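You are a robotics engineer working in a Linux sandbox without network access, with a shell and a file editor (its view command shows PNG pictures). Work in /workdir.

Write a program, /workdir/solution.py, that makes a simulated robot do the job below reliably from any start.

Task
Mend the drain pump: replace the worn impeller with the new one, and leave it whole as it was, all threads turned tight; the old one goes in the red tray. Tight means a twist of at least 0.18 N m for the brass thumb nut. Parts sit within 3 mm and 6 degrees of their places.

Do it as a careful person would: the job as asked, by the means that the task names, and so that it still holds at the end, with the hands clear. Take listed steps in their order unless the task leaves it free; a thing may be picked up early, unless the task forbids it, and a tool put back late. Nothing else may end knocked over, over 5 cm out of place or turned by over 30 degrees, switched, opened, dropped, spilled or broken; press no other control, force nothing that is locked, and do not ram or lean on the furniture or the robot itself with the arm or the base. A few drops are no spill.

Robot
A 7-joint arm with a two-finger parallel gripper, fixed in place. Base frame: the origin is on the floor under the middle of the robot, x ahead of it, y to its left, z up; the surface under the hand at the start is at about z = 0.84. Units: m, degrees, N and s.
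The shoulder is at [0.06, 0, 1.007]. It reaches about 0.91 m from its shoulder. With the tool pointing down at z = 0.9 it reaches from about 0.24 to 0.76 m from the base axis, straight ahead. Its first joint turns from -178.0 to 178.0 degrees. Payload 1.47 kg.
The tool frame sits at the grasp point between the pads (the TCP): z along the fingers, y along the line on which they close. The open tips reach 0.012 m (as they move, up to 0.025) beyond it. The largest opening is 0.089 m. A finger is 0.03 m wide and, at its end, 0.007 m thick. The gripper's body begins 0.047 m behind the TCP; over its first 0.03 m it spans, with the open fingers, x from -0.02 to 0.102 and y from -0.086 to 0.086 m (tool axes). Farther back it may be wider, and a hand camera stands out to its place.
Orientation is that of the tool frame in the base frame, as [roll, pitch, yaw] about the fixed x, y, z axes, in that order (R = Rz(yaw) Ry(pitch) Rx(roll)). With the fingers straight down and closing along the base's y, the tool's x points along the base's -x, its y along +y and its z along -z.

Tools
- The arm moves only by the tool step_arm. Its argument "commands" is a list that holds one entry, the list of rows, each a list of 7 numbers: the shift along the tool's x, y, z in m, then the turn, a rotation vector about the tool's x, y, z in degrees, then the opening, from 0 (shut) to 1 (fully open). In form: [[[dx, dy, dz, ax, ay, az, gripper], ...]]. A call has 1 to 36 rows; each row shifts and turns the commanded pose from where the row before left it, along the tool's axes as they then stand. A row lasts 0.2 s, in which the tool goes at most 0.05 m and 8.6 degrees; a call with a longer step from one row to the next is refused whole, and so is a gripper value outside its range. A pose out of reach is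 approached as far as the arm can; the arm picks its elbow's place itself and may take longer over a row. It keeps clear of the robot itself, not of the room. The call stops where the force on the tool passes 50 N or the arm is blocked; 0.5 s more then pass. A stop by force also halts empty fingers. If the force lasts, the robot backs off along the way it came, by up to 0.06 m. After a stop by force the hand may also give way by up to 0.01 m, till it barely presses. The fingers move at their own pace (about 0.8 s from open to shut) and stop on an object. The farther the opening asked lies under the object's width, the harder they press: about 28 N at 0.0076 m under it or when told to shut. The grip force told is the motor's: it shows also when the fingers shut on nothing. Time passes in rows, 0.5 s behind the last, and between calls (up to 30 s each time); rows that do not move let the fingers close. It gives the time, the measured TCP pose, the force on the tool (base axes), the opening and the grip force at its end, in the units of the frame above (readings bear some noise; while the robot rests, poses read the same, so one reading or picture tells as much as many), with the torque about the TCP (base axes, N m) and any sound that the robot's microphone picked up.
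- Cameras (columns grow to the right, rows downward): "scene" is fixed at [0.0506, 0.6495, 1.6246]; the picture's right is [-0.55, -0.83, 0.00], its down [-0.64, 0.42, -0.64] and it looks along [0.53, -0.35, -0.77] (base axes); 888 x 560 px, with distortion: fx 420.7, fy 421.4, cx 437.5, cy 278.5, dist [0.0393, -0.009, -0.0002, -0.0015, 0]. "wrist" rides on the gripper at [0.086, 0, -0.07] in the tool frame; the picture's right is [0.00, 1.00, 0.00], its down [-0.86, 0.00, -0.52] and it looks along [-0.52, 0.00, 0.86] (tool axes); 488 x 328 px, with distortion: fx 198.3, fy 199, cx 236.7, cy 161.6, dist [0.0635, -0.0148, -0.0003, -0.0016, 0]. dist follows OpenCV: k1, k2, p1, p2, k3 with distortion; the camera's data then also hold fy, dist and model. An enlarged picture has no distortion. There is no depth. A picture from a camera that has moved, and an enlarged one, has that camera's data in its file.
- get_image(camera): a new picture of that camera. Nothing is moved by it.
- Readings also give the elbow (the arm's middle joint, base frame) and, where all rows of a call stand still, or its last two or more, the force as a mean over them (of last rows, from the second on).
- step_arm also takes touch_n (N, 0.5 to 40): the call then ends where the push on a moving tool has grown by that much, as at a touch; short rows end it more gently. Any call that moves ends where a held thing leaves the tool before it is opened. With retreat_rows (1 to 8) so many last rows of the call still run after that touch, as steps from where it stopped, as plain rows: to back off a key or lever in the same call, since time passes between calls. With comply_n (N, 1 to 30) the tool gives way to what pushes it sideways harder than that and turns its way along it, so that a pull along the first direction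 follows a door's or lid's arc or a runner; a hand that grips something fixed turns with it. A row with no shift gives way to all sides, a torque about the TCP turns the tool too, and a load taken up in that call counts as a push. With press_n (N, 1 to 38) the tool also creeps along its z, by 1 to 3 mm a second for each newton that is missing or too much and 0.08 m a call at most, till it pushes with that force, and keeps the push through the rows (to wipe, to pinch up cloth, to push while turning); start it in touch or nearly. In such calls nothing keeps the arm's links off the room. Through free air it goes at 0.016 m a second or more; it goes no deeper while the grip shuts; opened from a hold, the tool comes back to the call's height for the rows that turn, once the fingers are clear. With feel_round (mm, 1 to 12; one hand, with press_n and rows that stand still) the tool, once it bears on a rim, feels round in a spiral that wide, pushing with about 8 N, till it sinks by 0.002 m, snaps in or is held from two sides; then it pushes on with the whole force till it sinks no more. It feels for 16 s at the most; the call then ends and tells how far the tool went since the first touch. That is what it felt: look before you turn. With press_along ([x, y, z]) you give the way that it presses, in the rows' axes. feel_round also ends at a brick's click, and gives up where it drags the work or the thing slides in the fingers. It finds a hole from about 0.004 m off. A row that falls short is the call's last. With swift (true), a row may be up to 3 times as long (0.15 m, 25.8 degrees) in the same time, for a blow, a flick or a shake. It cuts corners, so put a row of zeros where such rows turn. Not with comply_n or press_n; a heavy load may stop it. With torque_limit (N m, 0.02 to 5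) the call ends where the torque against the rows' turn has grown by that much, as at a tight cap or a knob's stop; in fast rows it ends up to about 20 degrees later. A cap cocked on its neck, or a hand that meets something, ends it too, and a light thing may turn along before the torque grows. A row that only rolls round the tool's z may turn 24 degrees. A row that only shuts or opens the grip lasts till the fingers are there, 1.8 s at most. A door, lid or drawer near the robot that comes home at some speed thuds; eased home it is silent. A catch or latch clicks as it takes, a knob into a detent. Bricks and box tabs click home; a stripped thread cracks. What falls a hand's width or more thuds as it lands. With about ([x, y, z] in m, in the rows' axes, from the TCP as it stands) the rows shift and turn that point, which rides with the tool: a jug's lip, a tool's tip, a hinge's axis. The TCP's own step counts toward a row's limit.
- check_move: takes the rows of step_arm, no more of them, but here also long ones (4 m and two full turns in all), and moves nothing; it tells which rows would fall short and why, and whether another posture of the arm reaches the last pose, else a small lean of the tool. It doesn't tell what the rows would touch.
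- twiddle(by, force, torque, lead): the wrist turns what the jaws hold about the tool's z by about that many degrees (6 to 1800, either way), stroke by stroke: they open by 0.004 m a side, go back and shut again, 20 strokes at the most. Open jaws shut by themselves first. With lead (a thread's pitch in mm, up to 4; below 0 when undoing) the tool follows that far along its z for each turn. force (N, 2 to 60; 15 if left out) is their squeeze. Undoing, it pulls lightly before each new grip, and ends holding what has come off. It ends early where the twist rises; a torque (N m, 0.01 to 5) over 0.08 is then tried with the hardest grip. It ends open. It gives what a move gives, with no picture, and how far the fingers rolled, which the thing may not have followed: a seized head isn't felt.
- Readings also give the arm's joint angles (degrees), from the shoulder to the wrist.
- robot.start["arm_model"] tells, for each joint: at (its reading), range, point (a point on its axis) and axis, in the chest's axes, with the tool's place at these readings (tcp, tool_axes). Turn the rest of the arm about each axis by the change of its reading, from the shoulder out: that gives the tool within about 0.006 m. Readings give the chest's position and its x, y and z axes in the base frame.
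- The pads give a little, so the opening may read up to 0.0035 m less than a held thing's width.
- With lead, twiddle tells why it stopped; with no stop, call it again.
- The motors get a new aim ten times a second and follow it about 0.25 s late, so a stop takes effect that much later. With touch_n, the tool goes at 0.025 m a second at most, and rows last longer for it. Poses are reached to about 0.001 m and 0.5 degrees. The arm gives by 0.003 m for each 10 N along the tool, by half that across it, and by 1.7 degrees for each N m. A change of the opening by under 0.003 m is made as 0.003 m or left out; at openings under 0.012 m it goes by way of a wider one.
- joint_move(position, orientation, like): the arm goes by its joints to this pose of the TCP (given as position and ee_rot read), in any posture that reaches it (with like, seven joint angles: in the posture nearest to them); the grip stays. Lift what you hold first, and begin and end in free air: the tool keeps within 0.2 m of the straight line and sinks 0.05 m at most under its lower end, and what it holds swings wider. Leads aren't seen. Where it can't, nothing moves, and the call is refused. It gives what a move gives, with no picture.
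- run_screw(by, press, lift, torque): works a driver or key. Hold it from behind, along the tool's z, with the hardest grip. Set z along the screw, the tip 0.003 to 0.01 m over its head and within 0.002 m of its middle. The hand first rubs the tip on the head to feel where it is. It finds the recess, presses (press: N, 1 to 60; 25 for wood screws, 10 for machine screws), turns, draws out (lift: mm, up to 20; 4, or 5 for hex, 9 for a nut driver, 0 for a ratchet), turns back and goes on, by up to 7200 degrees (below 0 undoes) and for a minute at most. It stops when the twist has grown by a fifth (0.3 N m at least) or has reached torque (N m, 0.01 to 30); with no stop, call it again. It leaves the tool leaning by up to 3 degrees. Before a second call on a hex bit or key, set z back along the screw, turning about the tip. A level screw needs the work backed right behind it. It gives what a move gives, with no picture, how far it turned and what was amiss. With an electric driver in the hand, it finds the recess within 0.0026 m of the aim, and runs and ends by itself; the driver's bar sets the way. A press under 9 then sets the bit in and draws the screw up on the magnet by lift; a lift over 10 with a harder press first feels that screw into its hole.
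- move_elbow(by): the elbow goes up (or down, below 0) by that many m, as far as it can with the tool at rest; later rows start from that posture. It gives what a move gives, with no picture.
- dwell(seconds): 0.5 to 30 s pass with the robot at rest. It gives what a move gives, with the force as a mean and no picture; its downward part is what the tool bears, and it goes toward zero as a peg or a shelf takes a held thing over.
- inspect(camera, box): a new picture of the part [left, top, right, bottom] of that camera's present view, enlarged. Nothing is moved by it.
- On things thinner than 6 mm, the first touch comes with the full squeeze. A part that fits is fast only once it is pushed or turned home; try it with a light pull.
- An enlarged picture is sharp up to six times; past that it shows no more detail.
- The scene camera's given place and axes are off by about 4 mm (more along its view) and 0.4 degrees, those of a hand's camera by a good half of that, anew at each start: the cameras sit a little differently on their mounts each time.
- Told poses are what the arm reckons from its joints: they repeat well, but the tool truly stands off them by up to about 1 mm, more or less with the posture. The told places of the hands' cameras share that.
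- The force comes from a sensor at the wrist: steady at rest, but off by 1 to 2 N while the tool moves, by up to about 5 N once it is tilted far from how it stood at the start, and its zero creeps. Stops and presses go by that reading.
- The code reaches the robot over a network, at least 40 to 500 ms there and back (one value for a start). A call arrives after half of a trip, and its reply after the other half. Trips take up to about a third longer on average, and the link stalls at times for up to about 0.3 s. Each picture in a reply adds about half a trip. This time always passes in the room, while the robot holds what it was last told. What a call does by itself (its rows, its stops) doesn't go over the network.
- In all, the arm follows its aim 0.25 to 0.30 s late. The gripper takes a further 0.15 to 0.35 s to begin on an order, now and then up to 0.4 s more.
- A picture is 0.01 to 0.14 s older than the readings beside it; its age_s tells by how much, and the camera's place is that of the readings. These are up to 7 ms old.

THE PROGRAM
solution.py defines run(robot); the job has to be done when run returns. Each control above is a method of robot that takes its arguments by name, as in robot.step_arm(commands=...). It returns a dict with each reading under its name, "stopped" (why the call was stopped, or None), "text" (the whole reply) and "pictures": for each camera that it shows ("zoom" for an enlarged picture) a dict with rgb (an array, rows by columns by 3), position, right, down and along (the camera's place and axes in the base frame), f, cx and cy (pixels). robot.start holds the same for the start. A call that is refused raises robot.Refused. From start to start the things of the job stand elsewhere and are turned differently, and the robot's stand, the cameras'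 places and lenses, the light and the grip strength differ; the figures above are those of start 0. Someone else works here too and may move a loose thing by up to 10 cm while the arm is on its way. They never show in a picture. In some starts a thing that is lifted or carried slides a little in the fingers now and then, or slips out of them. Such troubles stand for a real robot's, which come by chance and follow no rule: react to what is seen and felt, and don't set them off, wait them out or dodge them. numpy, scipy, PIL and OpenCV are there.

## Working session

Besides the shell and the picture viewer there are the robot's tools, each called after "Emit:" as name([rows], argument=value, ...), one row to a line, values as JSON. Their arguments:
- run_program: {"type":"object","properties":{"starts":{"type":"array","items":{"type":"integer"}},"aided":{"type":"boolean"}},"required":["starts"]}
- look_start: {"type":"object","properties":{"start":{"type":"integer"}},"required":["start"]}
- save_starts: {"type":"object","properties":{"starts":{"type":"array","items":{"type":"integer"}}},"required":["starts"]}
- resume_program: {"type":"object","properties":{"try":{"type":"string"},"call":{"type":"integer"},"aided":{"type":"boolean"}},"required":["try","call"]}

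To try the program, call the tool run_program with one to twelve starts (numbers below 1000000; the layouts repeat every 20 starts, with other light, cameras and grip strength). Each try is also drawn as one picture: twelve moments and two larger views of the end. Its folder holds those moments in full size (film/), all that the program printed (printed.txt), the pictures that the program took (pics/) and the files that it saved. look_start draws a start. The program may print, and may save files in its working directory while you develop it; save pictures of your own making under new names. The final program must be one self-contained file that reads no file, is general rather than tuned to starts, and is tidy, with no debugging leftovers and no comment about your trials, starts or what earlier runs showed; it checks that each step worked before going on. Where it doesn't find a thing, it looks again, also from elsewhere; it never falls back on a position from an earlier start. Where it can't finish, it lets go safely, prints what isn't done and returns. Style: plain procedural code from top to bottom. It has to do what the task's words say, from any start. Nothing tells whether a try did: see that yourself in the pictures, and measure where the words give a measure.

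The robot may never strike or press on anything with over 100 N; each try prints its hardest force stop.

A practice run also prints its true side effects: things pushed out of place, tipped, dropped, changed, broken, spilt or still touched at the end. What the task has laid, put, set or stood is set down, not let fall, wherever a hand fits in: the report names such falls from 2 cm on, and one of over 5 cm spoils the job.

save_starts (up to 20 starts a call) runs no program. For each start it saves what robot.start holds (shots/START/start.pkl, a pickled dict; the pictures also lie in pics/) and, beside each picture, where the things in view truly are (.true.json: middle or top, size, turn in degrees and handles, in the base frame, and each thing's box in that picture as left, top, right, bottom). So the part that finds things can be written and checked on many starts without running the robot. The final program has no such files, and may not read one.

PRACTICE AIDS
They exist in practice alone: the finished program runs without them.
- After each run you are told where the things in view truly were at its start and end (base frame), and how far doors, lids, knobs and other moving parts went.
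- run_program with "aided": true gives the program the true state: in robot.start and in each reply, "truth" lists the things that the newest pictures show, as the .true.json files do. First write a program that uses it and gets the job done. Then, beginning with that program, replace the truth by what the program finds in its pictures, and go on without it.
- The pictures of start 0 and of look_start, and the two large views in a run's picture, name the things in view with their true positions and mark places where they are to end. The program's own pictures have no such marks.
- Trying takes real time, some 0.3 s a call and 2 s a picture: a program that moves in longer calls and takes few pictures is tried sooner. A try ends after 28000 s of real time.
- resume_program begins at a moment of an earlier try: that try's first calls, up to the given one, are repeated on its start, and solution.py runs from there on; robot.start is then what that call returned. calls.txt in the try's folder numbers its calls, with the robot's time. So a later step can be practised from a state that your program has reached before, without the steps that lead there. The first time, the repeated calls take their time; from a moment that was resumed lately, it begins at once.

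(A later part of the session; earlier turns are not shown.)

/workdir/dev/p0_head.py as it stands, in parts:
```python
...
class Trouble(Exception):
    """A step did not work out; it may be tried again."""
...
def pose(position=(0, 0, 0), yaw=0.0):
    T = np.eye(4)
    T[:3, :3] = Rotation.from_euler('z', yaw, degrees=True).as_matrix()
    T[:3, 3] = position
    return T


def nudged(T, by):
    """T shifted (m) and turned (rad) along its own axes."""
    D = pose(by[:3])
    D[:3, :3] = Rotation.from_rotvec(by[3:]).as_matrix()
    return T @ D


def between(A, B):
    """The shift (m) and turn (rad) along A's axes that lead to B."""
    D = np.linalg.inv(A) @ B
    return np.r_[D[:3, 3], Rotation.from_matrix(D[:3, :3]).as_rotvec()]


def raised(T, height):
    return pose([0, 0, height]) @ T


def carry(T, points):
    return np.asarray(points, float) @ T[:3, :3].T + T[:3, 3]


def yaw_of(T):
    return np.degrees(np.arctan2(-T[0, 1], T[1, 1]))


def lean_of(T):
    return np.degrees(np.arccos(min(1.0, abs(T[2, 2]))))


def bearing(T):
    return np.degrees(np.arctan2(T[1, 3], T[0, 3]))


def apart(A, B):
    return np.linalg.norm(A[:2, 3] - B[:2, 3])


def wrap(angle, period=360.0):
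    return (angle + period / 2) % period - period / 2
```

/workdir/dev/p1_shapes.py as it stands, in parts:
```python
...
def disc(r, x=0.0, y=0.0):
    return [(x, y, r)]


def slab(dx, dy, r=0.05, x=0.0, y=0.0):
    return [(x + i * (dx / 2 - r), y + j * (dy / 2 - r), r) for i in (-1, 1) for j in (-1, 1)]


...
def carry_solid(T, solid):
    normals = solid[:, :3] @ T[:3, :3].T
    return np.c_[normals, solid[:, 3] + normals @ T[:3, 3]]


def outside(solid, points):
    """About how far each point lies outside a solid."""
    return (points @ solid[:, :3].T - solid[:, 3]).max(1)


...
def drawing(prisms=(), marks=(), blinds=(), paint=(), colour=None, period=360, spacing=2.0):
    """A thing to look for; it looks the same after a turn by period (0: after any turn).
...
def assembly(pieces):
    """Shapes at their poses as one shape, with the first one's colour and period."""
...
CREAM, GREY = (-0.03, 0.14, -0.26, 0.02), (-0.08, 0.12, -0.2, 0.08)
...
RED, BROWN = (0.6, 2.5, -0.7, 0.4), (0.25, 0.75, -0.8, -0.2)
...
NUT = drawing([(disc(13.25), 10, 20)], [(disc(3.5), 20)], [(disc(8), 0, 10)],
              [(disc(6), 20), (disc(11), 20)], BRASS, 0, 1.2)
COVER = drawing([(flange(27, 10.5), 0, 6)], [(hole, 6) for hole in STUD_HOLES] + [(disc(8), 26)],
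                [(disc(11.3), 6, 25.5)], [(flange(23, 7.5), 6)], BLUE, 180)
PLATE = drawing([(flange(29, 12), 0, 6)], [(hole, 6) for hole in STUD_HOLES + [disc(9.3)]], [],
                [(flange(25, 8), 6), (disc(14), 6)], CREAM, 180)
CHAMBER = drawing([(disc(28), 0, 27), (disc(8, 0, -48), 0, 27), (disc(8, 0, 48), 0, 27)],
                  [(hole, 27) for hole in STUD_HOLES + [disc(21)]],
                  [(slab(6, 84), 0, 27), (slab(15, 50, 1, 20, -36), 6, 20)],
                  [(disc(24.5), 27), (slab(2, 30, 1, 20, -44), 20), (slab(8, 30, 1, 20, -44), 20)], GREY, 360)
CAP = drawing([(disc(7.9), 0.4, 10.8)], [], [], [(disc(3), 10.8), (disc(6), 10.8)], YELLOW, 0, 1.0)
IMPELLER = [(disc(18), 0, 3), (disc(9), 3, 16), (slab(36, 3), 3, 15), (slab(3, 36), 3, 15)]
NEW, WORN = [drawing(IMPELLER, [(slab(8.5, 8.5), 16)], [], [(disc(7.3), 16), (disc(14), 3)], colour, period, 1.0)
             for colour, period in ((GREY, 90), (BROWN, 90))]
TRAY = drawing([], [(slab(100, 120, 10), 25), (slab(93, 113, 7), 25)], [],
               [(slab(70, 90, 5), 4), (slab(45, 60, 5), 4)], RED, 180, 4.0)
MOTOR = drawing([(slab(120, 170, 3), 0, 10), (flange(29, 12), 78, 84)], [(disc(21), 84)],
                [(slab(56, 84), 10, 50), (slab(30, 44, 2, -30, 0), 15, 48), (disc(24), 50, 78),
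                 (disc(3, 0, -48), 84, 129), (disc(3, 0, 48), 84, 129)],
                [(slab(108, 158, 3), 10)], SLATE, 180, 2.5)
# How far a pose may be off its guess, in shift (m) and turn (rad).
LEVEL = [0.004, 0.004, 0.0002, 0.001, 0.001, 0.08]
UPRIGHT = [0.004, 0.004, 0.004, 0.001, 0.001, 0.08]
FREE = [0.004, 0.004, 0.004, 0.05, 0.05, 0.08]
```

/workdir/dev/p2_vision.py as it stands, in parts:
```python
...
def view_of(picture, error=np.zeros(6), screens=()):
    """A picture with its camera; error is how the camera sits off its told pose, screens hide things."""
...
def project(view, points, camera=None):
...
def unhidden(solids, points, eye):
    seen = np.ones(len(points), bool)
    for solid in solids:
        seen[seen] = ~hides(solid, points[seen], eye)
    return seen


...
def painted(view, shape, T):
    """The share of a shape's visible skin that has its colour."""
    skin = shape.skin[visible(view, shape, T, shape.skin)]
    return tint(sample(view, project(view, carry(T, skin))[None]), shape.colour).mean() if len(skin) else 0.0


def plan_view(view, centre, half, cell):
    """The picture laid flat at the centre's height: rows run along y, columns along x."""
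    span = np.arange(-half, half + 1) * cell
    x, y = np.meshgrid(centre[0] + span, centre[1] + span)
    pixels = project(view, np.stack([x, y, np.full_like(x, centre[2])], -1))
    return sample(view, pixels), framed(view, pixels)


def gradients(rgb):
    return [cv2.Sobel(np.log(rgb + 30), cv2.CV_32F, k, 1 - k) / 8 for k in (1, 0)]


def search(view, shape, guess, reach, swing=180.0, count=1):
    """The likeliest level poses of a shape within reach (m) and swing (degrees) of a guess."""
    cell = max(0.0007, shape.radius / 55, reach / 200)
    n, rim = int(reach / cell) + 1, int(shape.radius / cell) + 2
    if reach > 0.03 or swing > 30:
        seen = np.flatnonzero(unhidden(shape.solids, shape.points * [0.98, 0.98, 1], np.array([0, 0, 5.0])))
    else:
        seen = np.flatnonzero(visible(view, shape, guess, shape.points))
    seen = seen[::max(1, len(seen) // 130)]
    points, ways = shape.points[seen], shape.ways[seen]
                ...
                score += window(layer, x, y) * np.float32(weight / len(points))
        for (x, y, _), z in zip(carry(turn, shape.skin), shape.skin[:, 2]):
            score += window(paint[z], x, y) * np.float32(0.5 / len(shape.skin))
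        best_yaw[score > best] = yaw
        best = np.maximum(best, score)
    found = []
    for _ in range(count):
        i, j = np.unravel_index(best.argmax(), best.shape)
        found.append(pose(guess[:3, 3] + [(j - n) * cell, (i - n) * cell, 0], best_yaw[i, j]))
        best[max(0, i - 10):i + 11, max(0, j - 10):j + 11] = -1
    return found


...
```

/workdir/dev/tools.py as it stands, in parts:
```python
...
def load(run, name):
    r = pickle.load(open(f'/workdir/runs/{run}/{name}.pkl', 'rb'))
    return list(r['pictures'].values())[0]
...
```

View /workdir/pics/t.png

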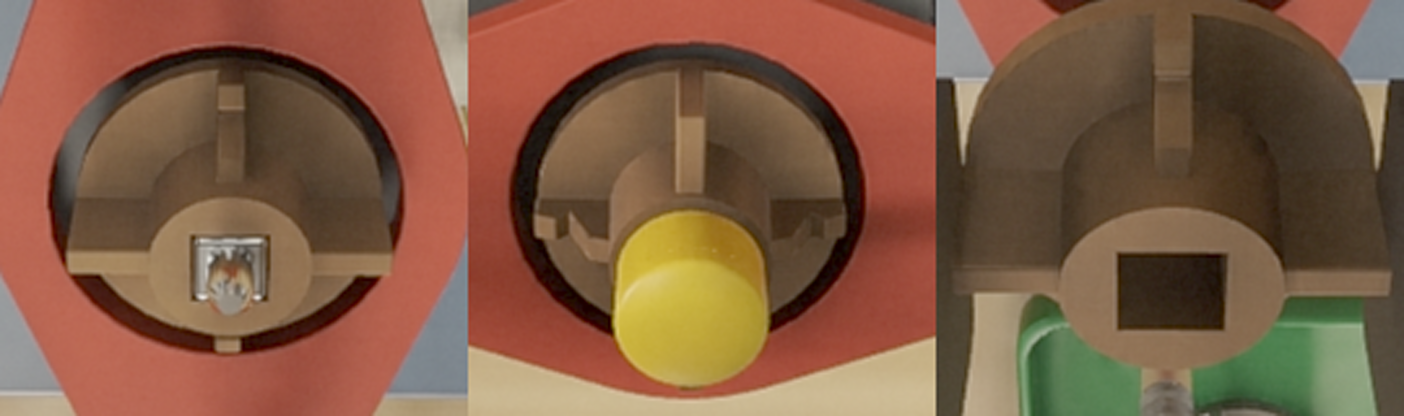

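```bash
cd /workdir/dev; python - <<'E'
s=open('p1_shapes.py').read()
old=s[s.index("IMPELLER = ["):s.index("TRAY = ")]
new='''NEW, WORN = [drawing([(disc(18), 0, 3), (disc(9), 3, 16), (slab(36, 3), 3, 15), (slab(3, 36), 3, vane)],
                     [(slab(8.5, 8.5), 16)], [], [(disc(7.3), 16), (disc(14), 3)], colour, period, 1.0)
             for vane, colour, period in ((15, GREY, 90), (8, BROWN, 180))]
'''
s=s.replace(old,new)
s=s.replace("LEVEL = [0.004, 0.004, 0.0002, 0.001, 0.001, 0.08]\nUPRIGHT = [0.004, 0.004, 0.004, 0.001, 0.001, 0.08]","LEVEL = [0.004, 0.004, 0.0002, 0.002, 0.002, 0.08]\nUPRIGHT = [0.004, 0.004, 0.004, 0.002, 0.002, 0.08]")
open('p1_shapes.py','w').write(s)
s=open('p2_vision.py').read()
s=s.replace("""        found.append(pose(guess[:3, 3] + [(j - n) * cell, (i - n) * cell, 0], best_yaw[i, j]))
""","""        found.append(pose([(j - n) * cell, (i - n) * cell, 0]) @ guess @ pose(yaw=best_yaw[i, j] - yaw_of(guess)))
""")
s=s.replace('''"""The likeliest level poses of a shape''','''"""The likeliest poses of an upright shape''')
open('p2_vision.py','w').write(s)
E
cat > p3_arm.py <<'E'
# ---------------------------------------------------------------- the arm

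arm = SimpleNamespace()  # the last readings, the pose last asked for, the camera's error, what is held
job = SimpleNamespace()  # the pump's pose and the parts

WIDE = 0.089     # largest opening
TRAVEL = 0.19    # height of the TCP over the bench at which it passes over the pump
WRIST = 158.0    # the last joint is used up to this angle, either way
PITCH = 0.001    # of the studs' thread
TIGHT = 0.26     # twist to reach on a nut, N m


def note(reply):
    arm.tool = pose(reply['position'])
    arm.tool[:3, :3] = Rotation.from_euler('xyz', reply['ee_rot'], degrees=True).as_matrix()
    arm.wrist, arm.width = reply['joint angles'][6], reply['grip_width']
    arm.force, arm.twist = np.array(reply['wrist_force']), reply['torque'][2]


def pointing_down(position, heading):
    """A tool pose; at heading 180 the camera is ahead of the fingers, at 90 it is to their right."""
    return pose(position, heading) @ np.diag([-1.0, 1, -1, 1])


def wrist_for(T):
    return wrap(180 - yaw_of(T) + bearing(T))


def tip_reach(width):
    """How far the finger tips stand beyond the TCP at this opening."""
    return float(np.interp(width, [0, 0.015, 0.03, 0.045, 0.06, 0.075, WIDE],
                           [0.0242, 0.025, 0.0249, 0.0235, 0.0208, 0.0173, 0.0121]))


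def step(moves, **options):
    """Runs shifts and turns along the tool's axes, one a row; tells whether a stop cut them short."""
    for first in range(0, len(moves), 36):
        batch = moves[first:first + 36]
        rows = [[*map(float, m[:3]), *map(float, np.degrees(m[3:])), arm.opening / WIDE] for m in batch]
        reply = arm.robot.step_arm(commands=[rows], **options)
        note(reply)
        for move in batch:
            arm.aim = nudged(arm.aim, move)
        slack = between(arm.tool, arm.aim)
        astray = np.linalg.norm(slack[:3]) > 0.0015 or np.linalg.norm(slack[3:]) > 0.015
        if reply['stopped'] or (astray and np.linalg.norm(arm.force) < 3):
            arm.aim = arm.tool
        if arm.held and arm.width < arm.held_width - 0.004:
            part, arm.held = arm.held, None
            if not part.mounted:
                part.pose = pose([*arm.tool[:2, 3], job.pump[2, 3]], yaw_of(arm.tool @ arm.grasp))
            raise Trouble(f'the {part.name} slipped out of the fingers')
        if reply['stopped']:
            return True
    return False


def glide(goal, stride=0.04, **options):
    """Takes the tool straight to a pose, turning the way the wrist allows; tells whether it was stopped."""
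    start = arm.aim
    turn = arm.wrist - wrist_for(goal) + wrap(bearing(goal) - bearing(start))
    turn += wrap(yaw_of(goal) - yaw_of(start) - turn)
    lean = between(pose(yaw=turn) @ start, goal) * [0, 0, 0, 1, 1, 1]
    way = goal[:3, 3] - start[:3, 3]
    n = int(max(np.linalg.norm(way) / stride, (abs(turn) + np.degrees(np.linalg.norm(lean))) / 8)) + 1
    path = [nudged(pose(yaw=turn * k / n) @ start, lean * k / n) for k in range(n + 1)]
    for k, T in enumerate(path):
        T[:3, 3] = start[:3, 3] + way * k / n
    return step([between(A, B) for A, B in zip(path, path[1:])], **options)


def move(goal, stride=0.04, **options):
    """A glide that has to arrive."""
    if glide(goal, stride, **options):
        raise Trouble('the hand met something on its way')
    if np.linalg.norm(arm.tool[:3, 3] - goal[:3, 3]) > 0.008:
        raise Trouble('a place is out of reach')


def lift(height, stride=0.04, **options):
    """Takes the tool up (down, below 0) from where it is aimed; tells whether it was stopped."""
    n = int(abs(height) / stride) + 1
    return step([np.r_[arm.aim[2, :3] * height / n, 0, 0, 0]] * n, **options)


def settle(goal):
    """Brings the tool onto a nearby pose more exactly than a single move does."""
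    move(goal, 0.004)
    for _ in range(6):
        miss = between(arm.tool, goal)
        if np.linalg.norm(miss[:2]) < 0.00035 and abs(miss[2]) < 0.0008 and np.linalg.norm(miss[3:]) < 0.0045:
            return
        step([0.7 * miss])


def rise():
    """Takes the tool up to the height for travel."""
    height = job.pump[2, 3] + TRAVEL - arm.aim[2, 3]
    if height > 0.004 and lift(height, 0.025):
        raise Trouble('the hand caught on something while rising')


def travel(T, heading, height=TRAVEL):
    rise()
    move(pointing_down([*T[:2, 3], job.pump[2, 3] + height], heading))


def roll(angle, stride=23.5, lead=0.0, **options):
    """Turns the tool about its axis (tightening, above 0), following a thread; tells whether it was stopped."""
    n = int(abs(angle) / stride) + 1
    return step([np.array([0, 0, lead * angle / 360, 0, 0, np.radians(angle)]) / n] * n, **options)


def set_opening(width):
    if width > 0:
        arm.held = None
    if width != arm.opening:
        arm.opening = width
        step([np.zeros(6)])


def resting_force():
    step([np.zeros(6)] * 2)
    return arm.force


# ---------------------------------------------------------------- looking

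def finger_solids():
    end, half = tip_reach(arm.width) + 0.001, arm.width / 2
    return [carry_solid(arm.tool, np.array([[1, 0, 0, 0.016], [-1, 0, 0, 0.016], [0, 0, 1, end],
                                            [0, -side, 0, 0.0008 - half], [0, side, 0.5, half + 0.008 + 0.5 * end]]))
            for side in (-1, 1)]


def look(points, margin, past_held=True):
    """A picture by the hand's camera, enlarged to what lies within margin (m) of some points."""
    corners = points[:, None] + margin * np.array([[1, 0, 0], [-1, 0, 0], [0, 1, 0], [0, -1, 0]])
    size = np.array(arm.lens.rgb.shape[1::-1])
    pixels = project(arm.lens, corners.reshape(-1, 3), arm.tool @ arm.mount)
    middle = np.clip((pixels.min(0) + pixels.max(0)) / 2, 40, size - 40)
    low, high = np.clip(pixels.min(0), 0, middle - 40), np.clip(pixels.max(0), middle + 40, size)
    picture = arm.robot.inspect(camera='wrist', box=[int(v) for v in (*low, *high)])['pictures']['zoom']
    screens = finger_solids()
    if arm.held and past_held:
        screens += [carry_solid(arm.tool @ arm.grasp, solid) for solid in arm.held.shape.solids]
    return view_of(picture, arm.error, screens)


def confirmed(view, shape, T, share):
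    return share > 0.6 and painted(view, shape, T) > 0.3


def measure(shape, guess, reach=0.008, swing=10.0):
    """Looks for an upright thing near a guess; gives its pose, or None."""
    view = look(carry(guess, shape.points), reach)
    rough = search(view, shape, guess, reach, swing)[0]
    T, share, _ = fit([view], shape, rough, UPRIGHT)
    if abs(T[2, 3] - guess[2, 3]) < 0.0025:
        T, share, _ = fit([view], shape, rough, LEVEL)
    return T if confirmed(view, shape, T, share) else None


def examine(shape, guess):
    """Goes over a place and looks for a thing there."""
    travel(guess, pick_heading(guess, facing(90), 15, facing(90)))
    return measure(shape, guess, 0.025, 180)


def sightings(view, shape, guess, reach):
    """Poses within reach of a guess at which a picture seems to show a thing, the likeliest first."""
    fits = [fit([view], shape, T, UPRIGHT, 0.004)[:2] for T in search(view, shape, guess, reach, count=4)]
    fits.sort(key=lambda f: -f[1] - painted(view, shape, f[0]))
    return [raised(T, guess[2, 3] - T[2, 3]) for T, share in fits if confirmed(view, shape, T, share + 0.05)]


def find(name, shape, guess, taken=()):
    """Looks for a thing where it should be, then round there, then over the whole work place."""
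    def mine(T):
        return T is not None and all(apart(T, other) > 0.015 for other in taken)

    T = examine(shape, guess)
    if mine(T):
        return T
    stations = [job.pump @ pose([x, y, 0]) for x in (-0.2, 0.02, 0.2) for y in (-0.22, 0, 0.22)]
    for station in [guess] + sorted(stations, key=lambda s: apart(s, guess)):
        station = pose([*station[:2, 3], job.pump[2, 3]], yaw_of(guess))
        travel(within_reach(station), bearing(station) + 180, 0.3)
        for sighting in filter(mine, sightings(look(station[None, :3, 3], 0.16), shape, station, 0.14)):
            T = examine(shape, sighting)
            if mine(T):
                return T
    raise Trouble(f'the {name} is nowhere to be seen')


def within_reach(T):
    distance = np.linalg.norm(T[:2, 3])
    return pose([*T[:2, 3] * np.clip(distance, 0.3, 0.7) / distance, T[2, 3]], yaw_of(T))


def facing(heading):
    """A heading given along the pump's axes, in the base frame."""
    return yaw_of(job.pump) + heading


def pump_shape():
    return assembly([(MOTOR, pose())] + [(p.shape, p.seat) for p in job.parts if p.mounted and p is not arm.held])


def keep_pump(T):
    """Takes over a new pose of the pump, which stays on the bench and faces the way it did."""
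    if T is None:
        raise Trouble('the pump is not where it was')
    turn = yaw_of(job.pump) - yaw_of(T)
    job.pump = raised(T @ pose(yaw=turn - wrap(turn, 180)), job.pump[2, 3] - T[2, 3])


def visit_pump():
    keep_pump(find('pump', pump_shape(), job.pump))


def hand_points(opening):
    """Points on the underside of the fingers and of the gripper's body, in the tool frame."""
    end, half = tip_reach(opening), opening / 2
    fingers = [(x, side * (half + out), end - up) for x in (-0.015, 0, 0.015) for side in (-1, 1)
               for out, up in ((0, 0), (0.008, 0), (0.016, 0.02), (0.03, 0.045))]
    body = [(x, y, -0.047) for x in np.linspace(-0.025, 0.105, 7) for y in np.linspace(-0.086, 0.086, 9)]
    return np.array(fingers + body)


def room_for(tool, part):
    """How far the hand, coming down to this pose for a part, stays from the pump and the other parts."""
    points = carry(tool, hand_points(part.opening))
    others = [(pump_shape(), job.pump)] + [(p.shape, p.pose) for p in job.parts if not p.mounted and p is not part]
    return min(outside(carry_solid(T, solid)[:-1], points).min() for shape, T in others for solid in shape.solids)


def pick_heading(T, heading, period, liked, part=None):
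    """Of the headings a period apart, the one nearest the liked one that the wrist reaches and that leaves room."""
    def cost(option):
        tool = pointing_down(T[:3, 3] + [0, 0, part.grip if part else 0], option)
        squeeze = max(0.0, 0.008 - room_for(tool, part)) if part else 0.0
        return abs(wrap(option - liked)) + 1e4 * (abs(wrist_for(tool)) > WRIST + 8) + 5e4 * squeeze

    return min(heading + np.arange(0, 360, period), key=cost)


def free_spot(part):
    """Looks at the bench round a part's parking place and gives the nearest bare spot."""
    wanted = job.pump @ pose([*part.parking, 0])
    stand = wanted @ pose([0.05, 0, 0])
    travel(within_reach(stand), pick_heading(stand, facing(0), 90, facing(90)))
    view = look(wanted[None, :3, 3], 0.16)
    centre, cell, half = wanted[:3, 3], 0.002, 90
    rgb, valid = plan_view(view, centre, half, cell)
    busy = np.linalg.norm(np.dstack(gradients(rgb)), axis=-1) > 0.06
    x, y = np.meshgrid(*[np.arange(-half, half + 1) * cell] * 2)
    cells = np.c_[x.ravel(), y.ravel(), np.zeros(x.size)] + centre
    seen = valid.ravel() & unhidden(view.screens, cells, view.camera[:3, 3])
    seen = cv2.erode(seen.reshape(x.shape).astype(np.uint8), np.ones((9, 9))).ravel() > 0
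    clutter = np.where(seen, busy.ravel(), 0.004)
    for other in job.parts:
        if not other.mounted and other is not part:
            clutter[np.linalg.norm(cells - other.pose[:3, 3], axis=1) < min(0.03, other.shape.radius + 0.005)] = 1

    def cost(spot):
        local = np.abs(carry(np.linalg.inv(spot), cells))
        under = (local[:, 0] < part.opening / 2 + 0.02) & (local[:, 1] < part.shape.radius + 0.012)
        room = room_for(pointing_down(spot[:3, 3] + [0, 0, part.grip], facing(90)), part)
        return clutter[under].mean() + 0.1 * apart(spot, wanted) + (room < 0.012) + 10 * apart(spot, within_reach(spot))

    return min([wanted @ pose([dx, dy, 0]) for dx in (-0.02, 0, 0.02, 0.04, 0.06) for dy in np.arange(-5, 6) * 0.02], key=cost)


E
cat > p4_job.py <<'E'
# ---------------------------------------------------------------- taking, carrying and fitting a part

def part_of(name, shape, seat, grip, opening, width, entry, parking=None, heading=90, period=180, push=0.0):
    """seat: its foot in the pump's frame; grip: height of the TCP over its foot; opening and width: of the
    fingers round it and on it; entry: height over its seat at which it meets its studs or shaft; parking: where it
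    waits, in the pump's frame; heading and period: how the hand may stand to it; push: N, for a push fit."""
    return SimpleNamespace(name=name, shape=shape, seat=pose(seat), grip=grip, opening=opening, width=width, entry=entry,
                           parking=parking, heading=heading, period=period, push=push, mounted=True, pose=None)


def locate(part):
    """Finds a part from above, on the pump or on the bench."""
    if part.mounted:
        visit_pump()
        T = measure(part.shape, job.pump @ part.seat, 0.006, 180)
        if T is not None:
            return T
        part.mounted, part.pose = False, job.pump
    twins = [p.pose for p in job.parts if p.shape is part.shape and p is not part and not p.mounted]
    part.pose = find(part.name, part.shape, part.pose, twins)
    return part.pose


def approach(part):
    """Brings the open fingers round a part, looking on the way; gives the part's pose."""
    T = locate(part)
    wanted = facing(90) if part.shape.period == 0 else yaw_of(T) + part.heading
    heading = pick_heading(T, wanted, part.period, facing(part.heading + 10), None if part.mounted else part)
    offset = heading - yaw_of(T)

    def hand_at(height):
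        return pointing_down(T[:3, 3] + [0, 0, part.grip + height], heading if part.shape.period == 0 else yaw_of(T) + offset)

    set_opening(part.opening)
    travel(T, heading)
    for height in (0.035, 0.0):
        if hand_at(height)[2, 3] < arm.tool[2, 3] - 0.015:
            move(hand_at(height), touch_n=5)
            before, T = T, measure(part.shape, T)
            if T is None or (height == 0 and apart(T, before) > 0.004):
                raise Trouble(f'the {part.name} is not where it was')
    settle(hand_at(0))
    return T


def clasp(part, T):
    """Shuts the fingers on a part and notes how it lies between them."""
    set_opening(0)
    if abs(arm.width - part.width) > 0.004:
        set_opening(part.opening)
        raise Trouble(f'the fingers did not close on the {part.name}')
    view = look(carry(T, part.shape.points), 0.006)
    closer, share, _ = fit([view], part.shape, T, LEVEL)
    T = closer if share > 0.6 else T
    arm.held, arm.held_width = part, arm.width
    arm.grasp = arm.first_grasp = np.linalg.inv(arm.tool) @ T
    if part.mounted:
        part.seat = pose(part.seat[:3, 3], yaw_of(T) - yaw_of(job.pump))


def check_grasp():
    """Looks how the held part lies in the fingers now; tells whether it is still gripped well."""
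    shape, before = arm.held.shape, arm.tool @ arm.grasp
    view = look(carry(before, shape.points), 0.01, past_held=False)
    T, share = max([fit([view], shape, start, FREE, 0.003)[:2] for start in (before, search(view, shape, before, 0.012, 12)[0])],
                   key=lambda f: f[1])
    if share < 0.6:
        return False
    arm.grasp = np.linalg.inv(arm.tool) @ T
    slide = between(arm.first_grasp, arm.grasp)
    shift, lean = np.linalg.norm(slide[:3]), np.degrees(np.linalg.norm(slide[3:5]))
    if shape.radius > 0.03:
        return shift < 0.003 and lean < 4
    if shift < 0.0015 and lean < 4:
        arm.grasp = np.linalg.inv(arm.tool) @ fit([view], shape, arm.tool @ arm.first_grasp, LEVEL)[0]
        return True
    return False


def tool_for(goal, liked=90):
    """The tool pose that holds the part at a goal, or at one that looks the same."""
    offset = yaw_of(arm.grasp)
    period = arm.held.shape.period
    heading = pick_heading(goal, yaw_of(goal) + offset, period, facing(liked)) if period else facing(liked)
    tool = pose(goal[:3, 3], heading - offset) @ np.linalg.inv(arm.grasp)
    if arm.held.shape.radius > 0.03 and lean_of(tool) < 6:
        return tool
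    tool = pointing_down([0, 0, 0], heading)
    return pose(goal[:3, 3] - carry(tool, arm.grasp[:3, 3])) @ tool


def foot_height():
    return (arm.tool @ arm.grasp)[2, 3]


def set_down(goal, liked=90):
    """Lowers the held part onto a surface till it touches, lets go and looks that it stands there."""
    part = arm.held
    travel(goal, yaw_of(tool_for(goal, liked)))
    move(tool_for(raised(goal, 0.03), liked), touch_n=4)
    check_grasp()
    move(tool_for(raised(goal, 0.008), liked), 0.004, touch_n=3)
    if not lift(-0.018, 0.0015, touch_n=2.5):
        raise Trouble(f'nothing takes the weight of the {part.name}')
    T = arm.tool @ arm.grasp
    part.pose = pose([*T[:2, 3], goal[2, 3]], yaw_of(T))
    set_opening(part.opening)
    lift(0.035, touch_n=6)
    T = measure(part.shape, part.pose)
    if T is None:
        raise Trouble(f'the {part.name} does not stand where it was put')
    part.pose = T


def take(part):
    """Takes a part off the pump or off the bench, unless it is in the hand."""
    if arm.held is part:
        return
    clasp(part, approach(part))
    if part.mounted and part.shape is NUT:
        unscrew(part)
    if part.mounted and part.push:
        lift(0.02, 0.002, touch_n=40)
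    if lift(part.entry + 0.008 if part.mounted else 0.03, 0.004, touch_n=10):
        set_opening(part.opening)
        raise Trouble(f'the {part.name} does not come away')
    part.mounted, part.pose = False, arm.tool @ arm.grasp


def park(part):
    take(part)
    set_down(free_spot(part))


def offer(part, nudge):
    """Holds a part just over its studs or shaft, lined up by looking at both; gives the height of its seat."""
    for _ in range(4):
        take(part)
        visit_pump()
        move(tool_for(job.pump @ raised(part.seat, part.entry + 0.008), part.heading), touch_n=4)
        keep_pump(measure(pump_shape(), job.pump))
        if check_grasp():
            break
        set_down(free_spot(part))
    else:
        raise Trouble(f'the {part.name} keeps sliding in the fingers')
    return job.pump @ pose([*nudge, part.entry + 0.0025]) @ part.seat


def nudge_of(part):
    """Each new try at a fit starts a little elsewhere."""
    part.tries = getattr(part, 'tries', -1) + 1
    angle = 2.4 * part.tries
    return np.array([np.cos(angle), np.sin(angle)]) * (0.0 if part.tries < 2 else 0.0007)


def over_seat(part):
    """How far the held part's foot is above its seat."""
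    return foot_height() - (job.pump @ part.seat)[2, 3]


def check_seated(part):
    """Lets go of a part on the pump and looks that it lies on its seat."""
    part.mounted = True
    set_opening(part.opening)
    lift(0.035, touch_n=6)
    seat = job.pump @ part.seat
    T = measure(part.shape, seat)
    if T is None or np.linalg.norm(T[:3, 3] - seat[:3, 3]) > 0.003:
        raise Trouble(f'the {part.name} does not lie on its seat')


def slide_on(part):
    """Slides the chamber, the plate or the cover down over both studs."""
    settle(tool_for(offer(part, nudge_of(part))))
    if lift(-0.0075, 0.001, touch_n=3):
        lift(0.008)
        raise Trouble(f'the {part.name} missed the studs')
    for _ in range(4):
        if over_seat(part) > 0.006:
            lift(0.005 - over_seat(part), 0.003, touch_n=7)
        if over_seat(part) < 0.008:
            lift(-0.004 - over_seat(part), 0.0015, touch_n=4)
        if over_seat(part) < 0.002:
            return check_seated(part)
        lift(0.002)
        keep_pump(measure(pump_shape(), job.pump))
        check_grasp()
        settle(tool_for(job.pump @ raised(part.seat, over_seat(part))))
    lift(part.entry + 0.008 - over_seat(part), 0.004, touch_n=10)
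    raise Trouble(f'the {part.name} jams on the studs')


def push_on(part):
    """Pushes the impeller or the cap onto the shaft, then presses it home with the finger tips."""
    settle(tool_for(offer(part, nudge_of(part)), part.heading))
    if lift(-0.004, 0.001, touch_n=3) and over_seat(part) > part.entry - 0.002 and part.entry > 0.01:
        lift(0.008)
        raise Trouble(f'the {part.name} missed the shaft')
    lift(-0.012 - over_seat(part), 0.0015, touch_n=part.push)
    part.mounted = True
    set_opening(part.opening)
    top = (job.pump @ part.seat)[2, 3] + part.top
    lift(top + 0.05 - arm.tool[2, 3], touch_n=6)
    set_opening(part.straddle)
    settle(pointing_down([*job.pump[:2, 3], top + 0.05], yaw_of(arm.tool)))
    for force in (30, 40):
        lift(-0.045, 0.0015, touch_n=force)
        proud = arm.tool[2, 3] - tip_reach(part.straddle) - top
        lift(top + 0.05 - arm.tool[2, 3])
        if proud < 0.0015:
            return check_seated(part)
    raise Trouble(f'the {part.name} does not go home')


# ---------------------------------------------------------------- the nuts

def regrip(nut, wrist):
    """Opens the fingers round a nut on its stud, turns the wrist to an angle and grips again."""
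    set_opening(nut.opening)
    roll(wrist - arm.wrist)
    settle(pointing_down([*carry(job.pump, nut.seat[:3, 3])[:2], arm.aim[2, 3]], yaw_of(arm.aim)))
    set_opening(0)
    if abs(arm.width - nut.width) > 0.004:
        raise Trouble(f'the fingers did not close on the {nut.name}')
    arm.held, arm.held_width = nut, arm.width


def on_thread():
    """Pulls lightly at the gripped nut; tells whether the thread holds it."""
    start, pulled = resting_force()[2], 0.0
    for _ in range(3):
        lift(0.0018)
        pulled += 0.0018
        if resting_force()[2] < start - 2.5:
            lift(-pulled)
            return True
    return False


def unscrew(nut):
    for _ in range(12):
        regrip(nut, WRIST)
        slack = arm.twist
        roll(-2 * WRIST, lead=PITCH)
        if abs(arm.twist - slack) > 0.08:
            twist_hard(nut, -60)
        elif not on_thread():
            return
    raise Trouble(f'the {nut.name} does not come off')


def twist_hard(nut, angle):
    """Turns a nut with the gripper's hardest squeeze."""
    regrip(nut, 0.0)
    arm.held, arm.opening = None, nut.opening
    limit = {'torque': TIGHT} if angle > 0 else {'torque': 1.0}
    note(arm.robot.twiddle(by=angle, force=60, lead=float(np.sign(angle) * PITCH * 1000), **limit))
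    arm.aim = arm.tool


def screw_on(nut):
    if nut.mounted:
        clasp(nut, approach(nut))
    else:
        goal = offer(nut, nudge_of(nut))
        settle(tool_for(raised(goal, 0.003), bearing(goal) + 180 + WRIST - yaw_of(job.pump)))
        if not lift(-0.013, 0.001, touch_n=2.5):
            raise Trouble(f'the {nut.name} missed its stud')
        lift(-0.0007)
        roll(WRIST - arm.wrist, lead=PITCH, torque_limit=0.1)
        if not on_thread():
            raise Trouble(f'the {nut.name} did not catch the thread')
        nut.mounted = True
    for _ in range(12):
        regrip(nut, -WRIST)
        if roll(2 * WRIST, lead=PITCH, torque_limit=0.1):
            return check_seated(nut)
    raise Trouble(f'the {nut.name} turns without end')


def tighten(nut):
    clasp(nut, approach(nut))
    for _ in range(4):
        slack = arm.twist
        roll(40, 2.5, torque_limit=TIGHT)
        if arm.twist - slack > TIGHT - 0.04:
            return check_seated(nut)
        twist_hard(nut, 90)
        regrip(nut, 0.0)
    raise Trouble(f'the {nut.name} does not get tight')


# ---------------------------------------------------------------- the job

def begin(robot):
    """Reads the start and lists the parts."""
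    arm.robot, arm.held, arm.opening, arm.error = robot, None, WIDE, np.zeros(6)
    note(robot.start)
    arm.aim = arm.tool
    arm.lens = view_of(robot.start['pictures']['wrist'])
    arm.mount = np.linalg.inv(arm.tool) @ arm.lens.told
    job.pump = pose([0.5, 0, 0.84])
    job.nuts = [part_of(f'{side} nut', NUT, (0, y, 0.123), 0.033, 0.037, 0.0263, 0.009, (-0.14, 1.5 * y), period=15)
                for side, y in (('left', 0.048), ('right', -0.048))]
    job.cover = part_of('cover', COVER, (0, 0, 0.117), 0.035, 0.036, 0.022, 0.012, (-0.225, -0.14))
    job.plate = part_of('wear plate', PLATE, (0, 0, 0.111), 0.0222, 0.07, 0.058, 0.018, (-0.225, 0))
    job.chamber = part_of('chamber', CHAMBER, (0, 0, 0.084), 0.03, 0.07, 0.056, 0.045, (-0.225, 0.145))
    job.cap = part_of('cap', CAP, (0, 0, 0.098), 0.0267, 0.03, 0.016, 0.006, (-0.14, 0), period=15, push=24)
    job.worn = part_of('worn impeller', WORN, (0, 0, 0.081), 0.0288, 0.05, 0.036, 0.022, (-0.14, -0.14), push=24)
    job.new = part_of('new impeller', NEW, (0, 0, 0.081), 0.03, 0.046, 0.0275, 0.022, (-0.14, 0.14), 135, 90, 24)
    job.cap.top, job.cap.straddle, job.new.top, job.new.straddle = 0.012, 0.0, 0.016, 0.013
    job.new.mounted, job.new.pose = False, job.pump
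    job.parts = [*job.nuts, job.cover, job.plate, job.chamber, job.cap, job.worn, job.new]


def spot_pump():
    """Finds the pump in the scene camera's picture, or else with the hand's camera from high up."""
    shape, bench = pump_shape(), job.pump[2, 3]
    view = view_of(arm.robot.get_image(camera='scene')['pictures']['scene'])
    yield from sightings(view, shape, pose([0.5, 0, bench]), 0.42)
    for side in (0, 35, -35, 70, -70):
        station = pose(yaw=side) @ pose([0.55, 0, bench])
        travel(station, side + 180, 0.38)
        yield from sightings(look(station[None, :3, 3], 0.3), shape, station, 0.22)


def survey():
    """Finds the pump, feels its height, and learns from three sides how the hand's camera sits."""
    shape = pump_shape()
    for T in spot_pump():
        T = pose(T[:3, 3], bearing(T) + wrap(yaw_of(T) - bearing(T), 180))
        above = pointing_down(T[:3, 3] + [0, 0, 0.32], yaw_of(T) + 180)
        try:
            note(arm.robot.joint_move(position=[float(v) for v in above[:3, 3]],
                                      orientation=[float(v) for v in Rotation.from_matrix(above[:3, :3]).as_euler('xyz', degrees=True)],
                                      like=[float(bearing(T)), 10, 0, 90, 0, 90, float(wrist_for(above))]))
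            arm.aim = arm.tool
        except arm.robot.Refused:
            move(above)
        found = measure(shape, T, 0.04)
        if found is not None:
            break
    else:
        raise Trouble('the pump is nowhere to be seen')
    job.pump = found
    set_opening(0)
    boss = job.pump[2, 3] + 0.143 + tip_reach(0)
    move(pointing_down([*job.pump[:2, 3], boss + 0.025], facing(180)), touch_n=4)
    if not lift(-0.045, 0.0015, touch_n=2.5):
        raise Trouble('the pump is not where it was')
    job.pump = raised(job.pump, arm.tool[2, 3] - boss)
    rise()
    set_opening(WIDE)
    views = []
    for heading, height in ((180, 0.26), (270, TRAVEL), (180, TRAVEL), (90, TRAVEL)):
        travel(job.pump, facing(heading), height)
        views.append(look(carry(job.pump, shape.points), 0.008))
    T, error = job.pump, arm.error
    for reach in (0.006, 0.002):
        T, share, error = fit(views, shape, T, LEVEL, reach, error)
    if share < 0.6:
        raise Trouble('the pictures of the pump do not agree')
    job.pump, arm.error = T, error
    job.new.pose = job.pump @ pose([0, 0.2, 0.004])
    job.tray = job.pump @ pose([-0.03, -0.2, 0])


def discard(part):
    """Sets the worn impeller down in the red tray."""
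    take(part)
    job.tray = find('red tray', TRAY, job.tray)
    set_down(raised(job.tray, 0.004), 180)
    if apart(part.pose, job.tray) > 0.03:
        raise Trouble(f'the {part.name} is not in the tray')


def fit_impeller(part):
    part.seat = job.worn.seat
    push_on(part)


def withdraw():
    """Takes the hand clear and looks that the pump is whole."""
    set_opening(WIDE)
    visit_pump()
    travel(job.pump, facing(180), 0.32)


def attempt(action, *things):
    """Does a step, and after trouble does it again; tells whether it got done."""
    for _ in range(10):
        try:
            action(*things)
            return True
        except (Trouble, arm.robot.Refused) as trouble:
            print(f'Trouble: {trouble}.')
    return False


def give_up():
    """Puts down what is held and takes the hand clear."""
    if arm.held and not arm.held.mounted:
        attempt(park, arm.held)
    set_opening(WIDE)
    attempt(rise)


def run(robot):
    begin(robot)
    steps = [('find the pump', survey)]
    steps += [(f'take off the {part.name}', park, part) for part in (*job.nuts, job.cover, job.plate, job.chamber, job.cap)]
    steps += [('put the worn impeller in the red tray', discard, job.worn),
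              ('fit the new impeller', fit_impeller, job.new),
              ('push on the cap', push_on, job.cap)]
    steps += [(f'put back the {part.name}', slide_on, part) for part in (job.chamber, job.plate, job.cover)]
    steps += [(f'screw on the {nut.name}', screw_on, nut) for nut in job.nuts]
    steps += [(f'tighten the {nut.name}', tighten, nut) for nut in job.nuts]
    steps += [('check the pump', withdraw)]
    for done, (_, action, *things) in enumerate(steps):
        if not attempt(action, *things):
            give_up()
            print('Not done: ' + '; '.join(words for words, *_ in steps[done:]) + '.')
            return
    print('The pump is mended.')
E
cat > debug.py <<'E'


# ================================================================ development logging
import pickle as _pk, os as _os, time as _time
_L = open('log.txt', 'w', buffering=1)
_D = SimpleNamespace(calls=0, t=0.0, truth={}, step=0, text='')
def _log(*a): print('%4d %6.1f' % (_D.calls, _D.t), *a, file=_L)
def _pp(T): return 'None' if T is None else '(%.1f %.1f %.1f | %.1f l%.1f)' % (*(T[:3, 3] * 1000), yaw_of(T), lean_of(T))
_names = {id(NUT): 'nut', id(COVER): 'cover', id(PLATE): 'plate', id(CHAMBER): 'chamber', id(CAP): 'cap', id(NEW): 'new', id(WORN): 'worn', id(TRAY): 'scrap'}
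def _nm(shape): return _names.get(id(shape), 'motor')
def _truth(shape, T):
    key = _nm(shape); c = [t for t in _D.truth if key in t['name'] and 'centre' in t]
    if not c or T is None: return ''
    t = min(c, key=lambda t: np.linalg.norm(np.array(t['centre'][:2]) - T[:2, 3]))
    return 'TRUE %s %s y%s t%s' % (t['centre'][:2], t.get('foot_top_z'), t['yaw'] + 90, t.get('tilt'))
class _Robot:
    def __init__(s, r): s.r = r; s.start = r.start; s.Refused = r.Refused
    def __getattr__(s, name):
        def call(**kw):
            _D.calls += 1
            try: r = getattr(s.r, name)(**kw)
            except s.r.Refused as e:
                _log('REFUSED', name, str(e)[:300]); raise
            _D.t = r.get('time', _D.t)
            if r.get('pictures'): _D.truth = r.get('truth', [])
            extra = [l[:260] for l in r['text'].split('\n') if not l.startswith(('time', 'position', 'ee_rot', 'wrist_force', 'torque:', 'grip_width', 'gripper_force', 'joint', 'elbow', 'chest'))]
            if name not in ('inspect', 'get_image'):
                opts = {k: v for k, v in kw.items() if k != 'commands'} if name != 'joint_move' else ''
                _log('   .', name[:4], len(kw.get('commands', [[]])[0]), opts or '', 'p', [round(v * 1000, 1) for v in r['position']], 'q7', r['joint angles'][6], 'F', r['wrist_force'], 'Tz', r['torque'][2], 'w', r['grip_width'], 'STOP' if r['stopped'] else '', extra or '')
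            return r
        return call
_look = look
def look(points, margin, past_held=True):
    v = _look(points, margin, past_held); v.n = _D.calls
    _pk.dump(dict(told=v.told, camera=v.camera, screens=v.screens, f=v.f, centre=v.centre, tool=arm.tool, width=arm.width, truth=_D.truth), open('v%04d.pkl' % v.n, 'wb'))
    return v
_fit = fit
def fit(views, shape, T, freedom, reach=0.002, error=None):
    out = _fit(views, shape, T, freedom, reach, error)
    _log('  fit', _nm(shape), 'L' if freedom is LEVEL else 'U' if freedom is UPRIGHT else 'F', _pp(out[0]), 'q%.2f p%.2f' % (out[1], painted(views[0], shape, out[0])), _truth(shape, out[0]), '' if error is None else np.round(out[2] * 1000, 1))
    return out
_check_grasp = check_grasp
def check_grasp():
    ok = _check_grasp(); s = between(arm.first_grasp, arm.grasp)
    _log(' grasp', arm.held.name, ok, _pp(arm.grasp), 'slide', np.round(s[:3] * 1000, 1), np.round(np.degrees(s[3:]), 1))
    return ok
_Trouble_init = Trouble.__init__
def _ti(s, *a): _log('TROUBLE', *a); Exception.__init__(s, *a)
Trouble.__init__ = _ti
_attempt = attempt
def attempt(action, *things):
    k = _D.step; _D.step += 1
    if k < RESUME[0]: return True
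    if RESUME[0] and k == RESUME[0]: _restore()
    if k >= RESUME[2]: return True
    _log('STEP', k, action.__name__, [p.name for p in things], 'cpu %.0f' % _time.process_time())
    _pk.dump(_state(), open('state%02d.pkl' % k, 'wb'))
    return _attempt(action, *things)
def _state():
    return dict(calls=_D.calls, arm={k: v for k, v in vars(arm).items() if k not in ('robot', 'held')}, held=arm.held and job.parts.index(arm.held),
                job={k: v for k, v in vars(job).items() if isinstance(v, np.ndarray)}, parts=[{k: v for k, v in vars(p).items() if k in ('seat', 'mounted', 'pose', 'tries')} for p in job.parts])
def _restore():
    s = _pk.loads(bytes.fromhex(RESUME[1])); _D.calls = s['calls']
    vars(arm).update(s['arm']); vars(job).update(s['job'])
    arm.lens.rgb = np.zeros((328, 488, 3), np.float32)
    for p, d in zip(job.parts, s['parts']): vars(p).update(d)
_begin = begin
def begin(robot):
    if RESUME[0]:
        robot.start['pictures'] = {'wrist': dict(rgb=np.zeros((328, 488, 3)), right=[1, 0, 0], down=[0, 1, 0], along=[0, 0, 1], position=[0, 0, 0], f=1, cx=0, cy=0)}
    _begin(_Robot(robot))
E
cat > build.py <<'E'
"""build.py [final | RUN STEP [LAST]] ; env LAST=k stops before step k"""
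import sys, pickle, os
src = ''.join(open(f'/workdir/dev/{f}.py').read() for f in ('p0_head', 'p1_shapes', 'p2_vision', 'p3_arm', 'p4_job'))
a = sys.argv[1:]
if a != ['final']:
    last = int(os.environ.get('LAST', 99)); res = (0, '', last)
    if a:
        s = pickle.load(open(f'/workdir/runs/{a[0]}/state{int(a[1]):02d}.pkl', 'rb')); s['arm']['lens'].rgb = None
        res = (int(a[1]), pickle.dumps(s).hex(), last); print('resume at call', s['calls'])
    src += f'\n\nRESUME = {res!r}\n' + open('/workdir/dev/debug.py').read()
open('/workdir/solution.py', 'w').write(src)
E
LAST=2 python build.py; python -c "import sys; sys.path.insert(0,'/workdir'); import time; t=time.time(); import solution; print(time.time()-t)"; rm -f log.txt
```

```text
0.4838132858276367
```

Emit:
run_program(starts=[0,5], aided=true)

```text
start 0: the program ran to its end; ended at 210 s after 141 calls; force stops 0; side effects: none; picture: runs/013_start0/film.png
truly, at the start (base frame, m): new impeller middle [0.56, 0.37, 0.852], turned -70.0 degrees; red pump gasket middle [0.58, 0.17, 0.921], turned -90.0 degrees; grey pump chamber middle [0.58, 0.168, 0.937], turned -90.0 degrees; cream wear plate middle [0.58, 0.17, 0.954], turned -90.0 degrees; blue pump cover middle [0.58, 0.17, 0.97], turned -90.0 degrees; brass thumb nut middle [0.58, 0.218, 0.973], turned -90.0 degrees; brass thumb nut middle [0.58, 0.122, 0.973], turned -90.0 degrees; pump scrap top [0.543, -0.032, 0.844], turned -70.0 degrees; red tray middle [0.543, -0.032, 0.852], turned -70.0 degrees; laundry card middle [0.53, -0.36, 0.84], turned -90.0 degrees; bag sealer arm middle [0.78, -0.307, 0.999], turned to -0.0 degrees (shut 0.0, open 24.0); lid middle [0.871, -0.199, 1.019], turned 101.0 degrees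; bag sealer middle [0.715, -0.335, 0.89], turned -90.0 degrees; drain pump motor middle [0.58, 0.17, 0.905], turned -90.0 degrees
truly, at the end (base frame, m): new impeller middle [0.56, 0.37, 0.852], turned -70.0 degrees; red pump gasket middle [0.58, 0.17, 0.921], turned -90.0 degrees; grey pump chamber middle [0.58, 0.168, 0.937], turned -90.0 degrees; cream wear plate middle [0.58, 0.17, 0.954], turned -90.0 degrees; blue pump cover middle [0.58, 0.17, 0.97], turned -90.0 degrees; brass thumb nut middle [0.44, 0.245, 0.85], turned 45.0 degrees; drain pump motor middle [0.58, 0.17, 0.905], turned -90.0 degrees; green spares tray middle [0.56, 0.37, 0.847], turned -90.0 degrees; red tray middle [0.543, -0.032, 0.852], turned -70.0 degrees; press stud middle [0.68, 0.47, 0.842], turned 90.0 degrees; press stud middle [0.68, 0.505, 0.842], turned 90.0 degrees; press stud middle [0.68, 0.54, 0.842], turned 90.0 degrees; sponge middle [0.83, 0.35, 0.856]; press stud middle [0.68, 0.575, 0.842], turned 90.0 degrees
truly, parts that move: bag sealer arm turns from 0 (shut) to 24 (open) degrees: -0 at the start, -0 to -0 on the way, -0 at the end; spray bottle trigger turns from 0 (shut) to 20 (open) degrees: -0 at the start, -0 to -0 on the way, -0 at the end; stud press lever turns from 0 (shut) to 38 (open) degrees: -0 at the start, -0 to -0 on the way, -0 at the end
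The pump is mended.

start 5: the program ran to its end; ended at 183 s after 123 calls; force stops 0; side effects: none; picture: runs/013_start5/film.png
truly, at the start (base frame, m): new impeller middle [0.622, -0.17, 0.852], turned -115.0 degrees; red pump gasket middle [0.495, -0.325, 0.921], turned -135.0 degrees; grey pump chamber middle [0.493, -0.327, 0.937], turned -135.0 degrees; cream wear plate middle [0.495, -0.325, 0.954], turned -135.0 degrees; blue pump cover middle [0.495, -0.325, 0.97], turned -135.0 degrees; brass thumb nut middle [0.529, -0.291, 0.973], turned -135.0 degrees; brass thumb nut middle [0.461, -0.359, 0.973], turned -135.0 degrees; pump scrap top [0.352, -0.442, 0.844], turned -135.0 degrees; green spares tray middle [0.622, -0.17, 0.847], turned -135.0 degrees; drain pump motor middle [0.495, -0.325, 0.905], turned -135.0 degrees
truly, at the end (base frame, m): new impeller middle [0.622, -0.17, 0.852], turned -115.0 degrees; red pump gasket middle [0.495, -0.325, 0.921], turned -135.0 degrees; grey pump chamber middle [0.493, -0.327, 0.937], turned -135.0 degrees; cream wear plate middle [0.495, -0.325, 0.954], turned -135.0 degrees; blue pump cover middle [0.495, -0.325, 0.97], turned -135.0 degrees; brass thumb nut middle [0.448, -0.175, 0.85], turned 14.0 degrees; brass thumb nut middle [0.461, -0.359, 0.973], turned -135.0 degrees; pump scrap top [0.352, -0.442, 0.844], turned -135.0 degrees; drain pump motor middle [0.495, -0.325, 0.905], turned -135.0 degrees; green spares tray middle [0.622, -0.17, 0.847], turned -135.0 degrees; red tray middle [0.352, -0.442, 0.852], turned -135.0 degrees; press stud middle [0.778, -0.184, 0.842], turned 45.0 degrees; press stud middle [0.803, -0.159, 0.842], turned 45.0 degrees; press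 stud middle [0.827, -0.135, 0.842], turned 45.0 degrees; sponge middle [0.799, -0.375, 0.856]; press stud middle [0.852, -0.11, 0.842], turned 45.0 degrees
The pump is mended.
```

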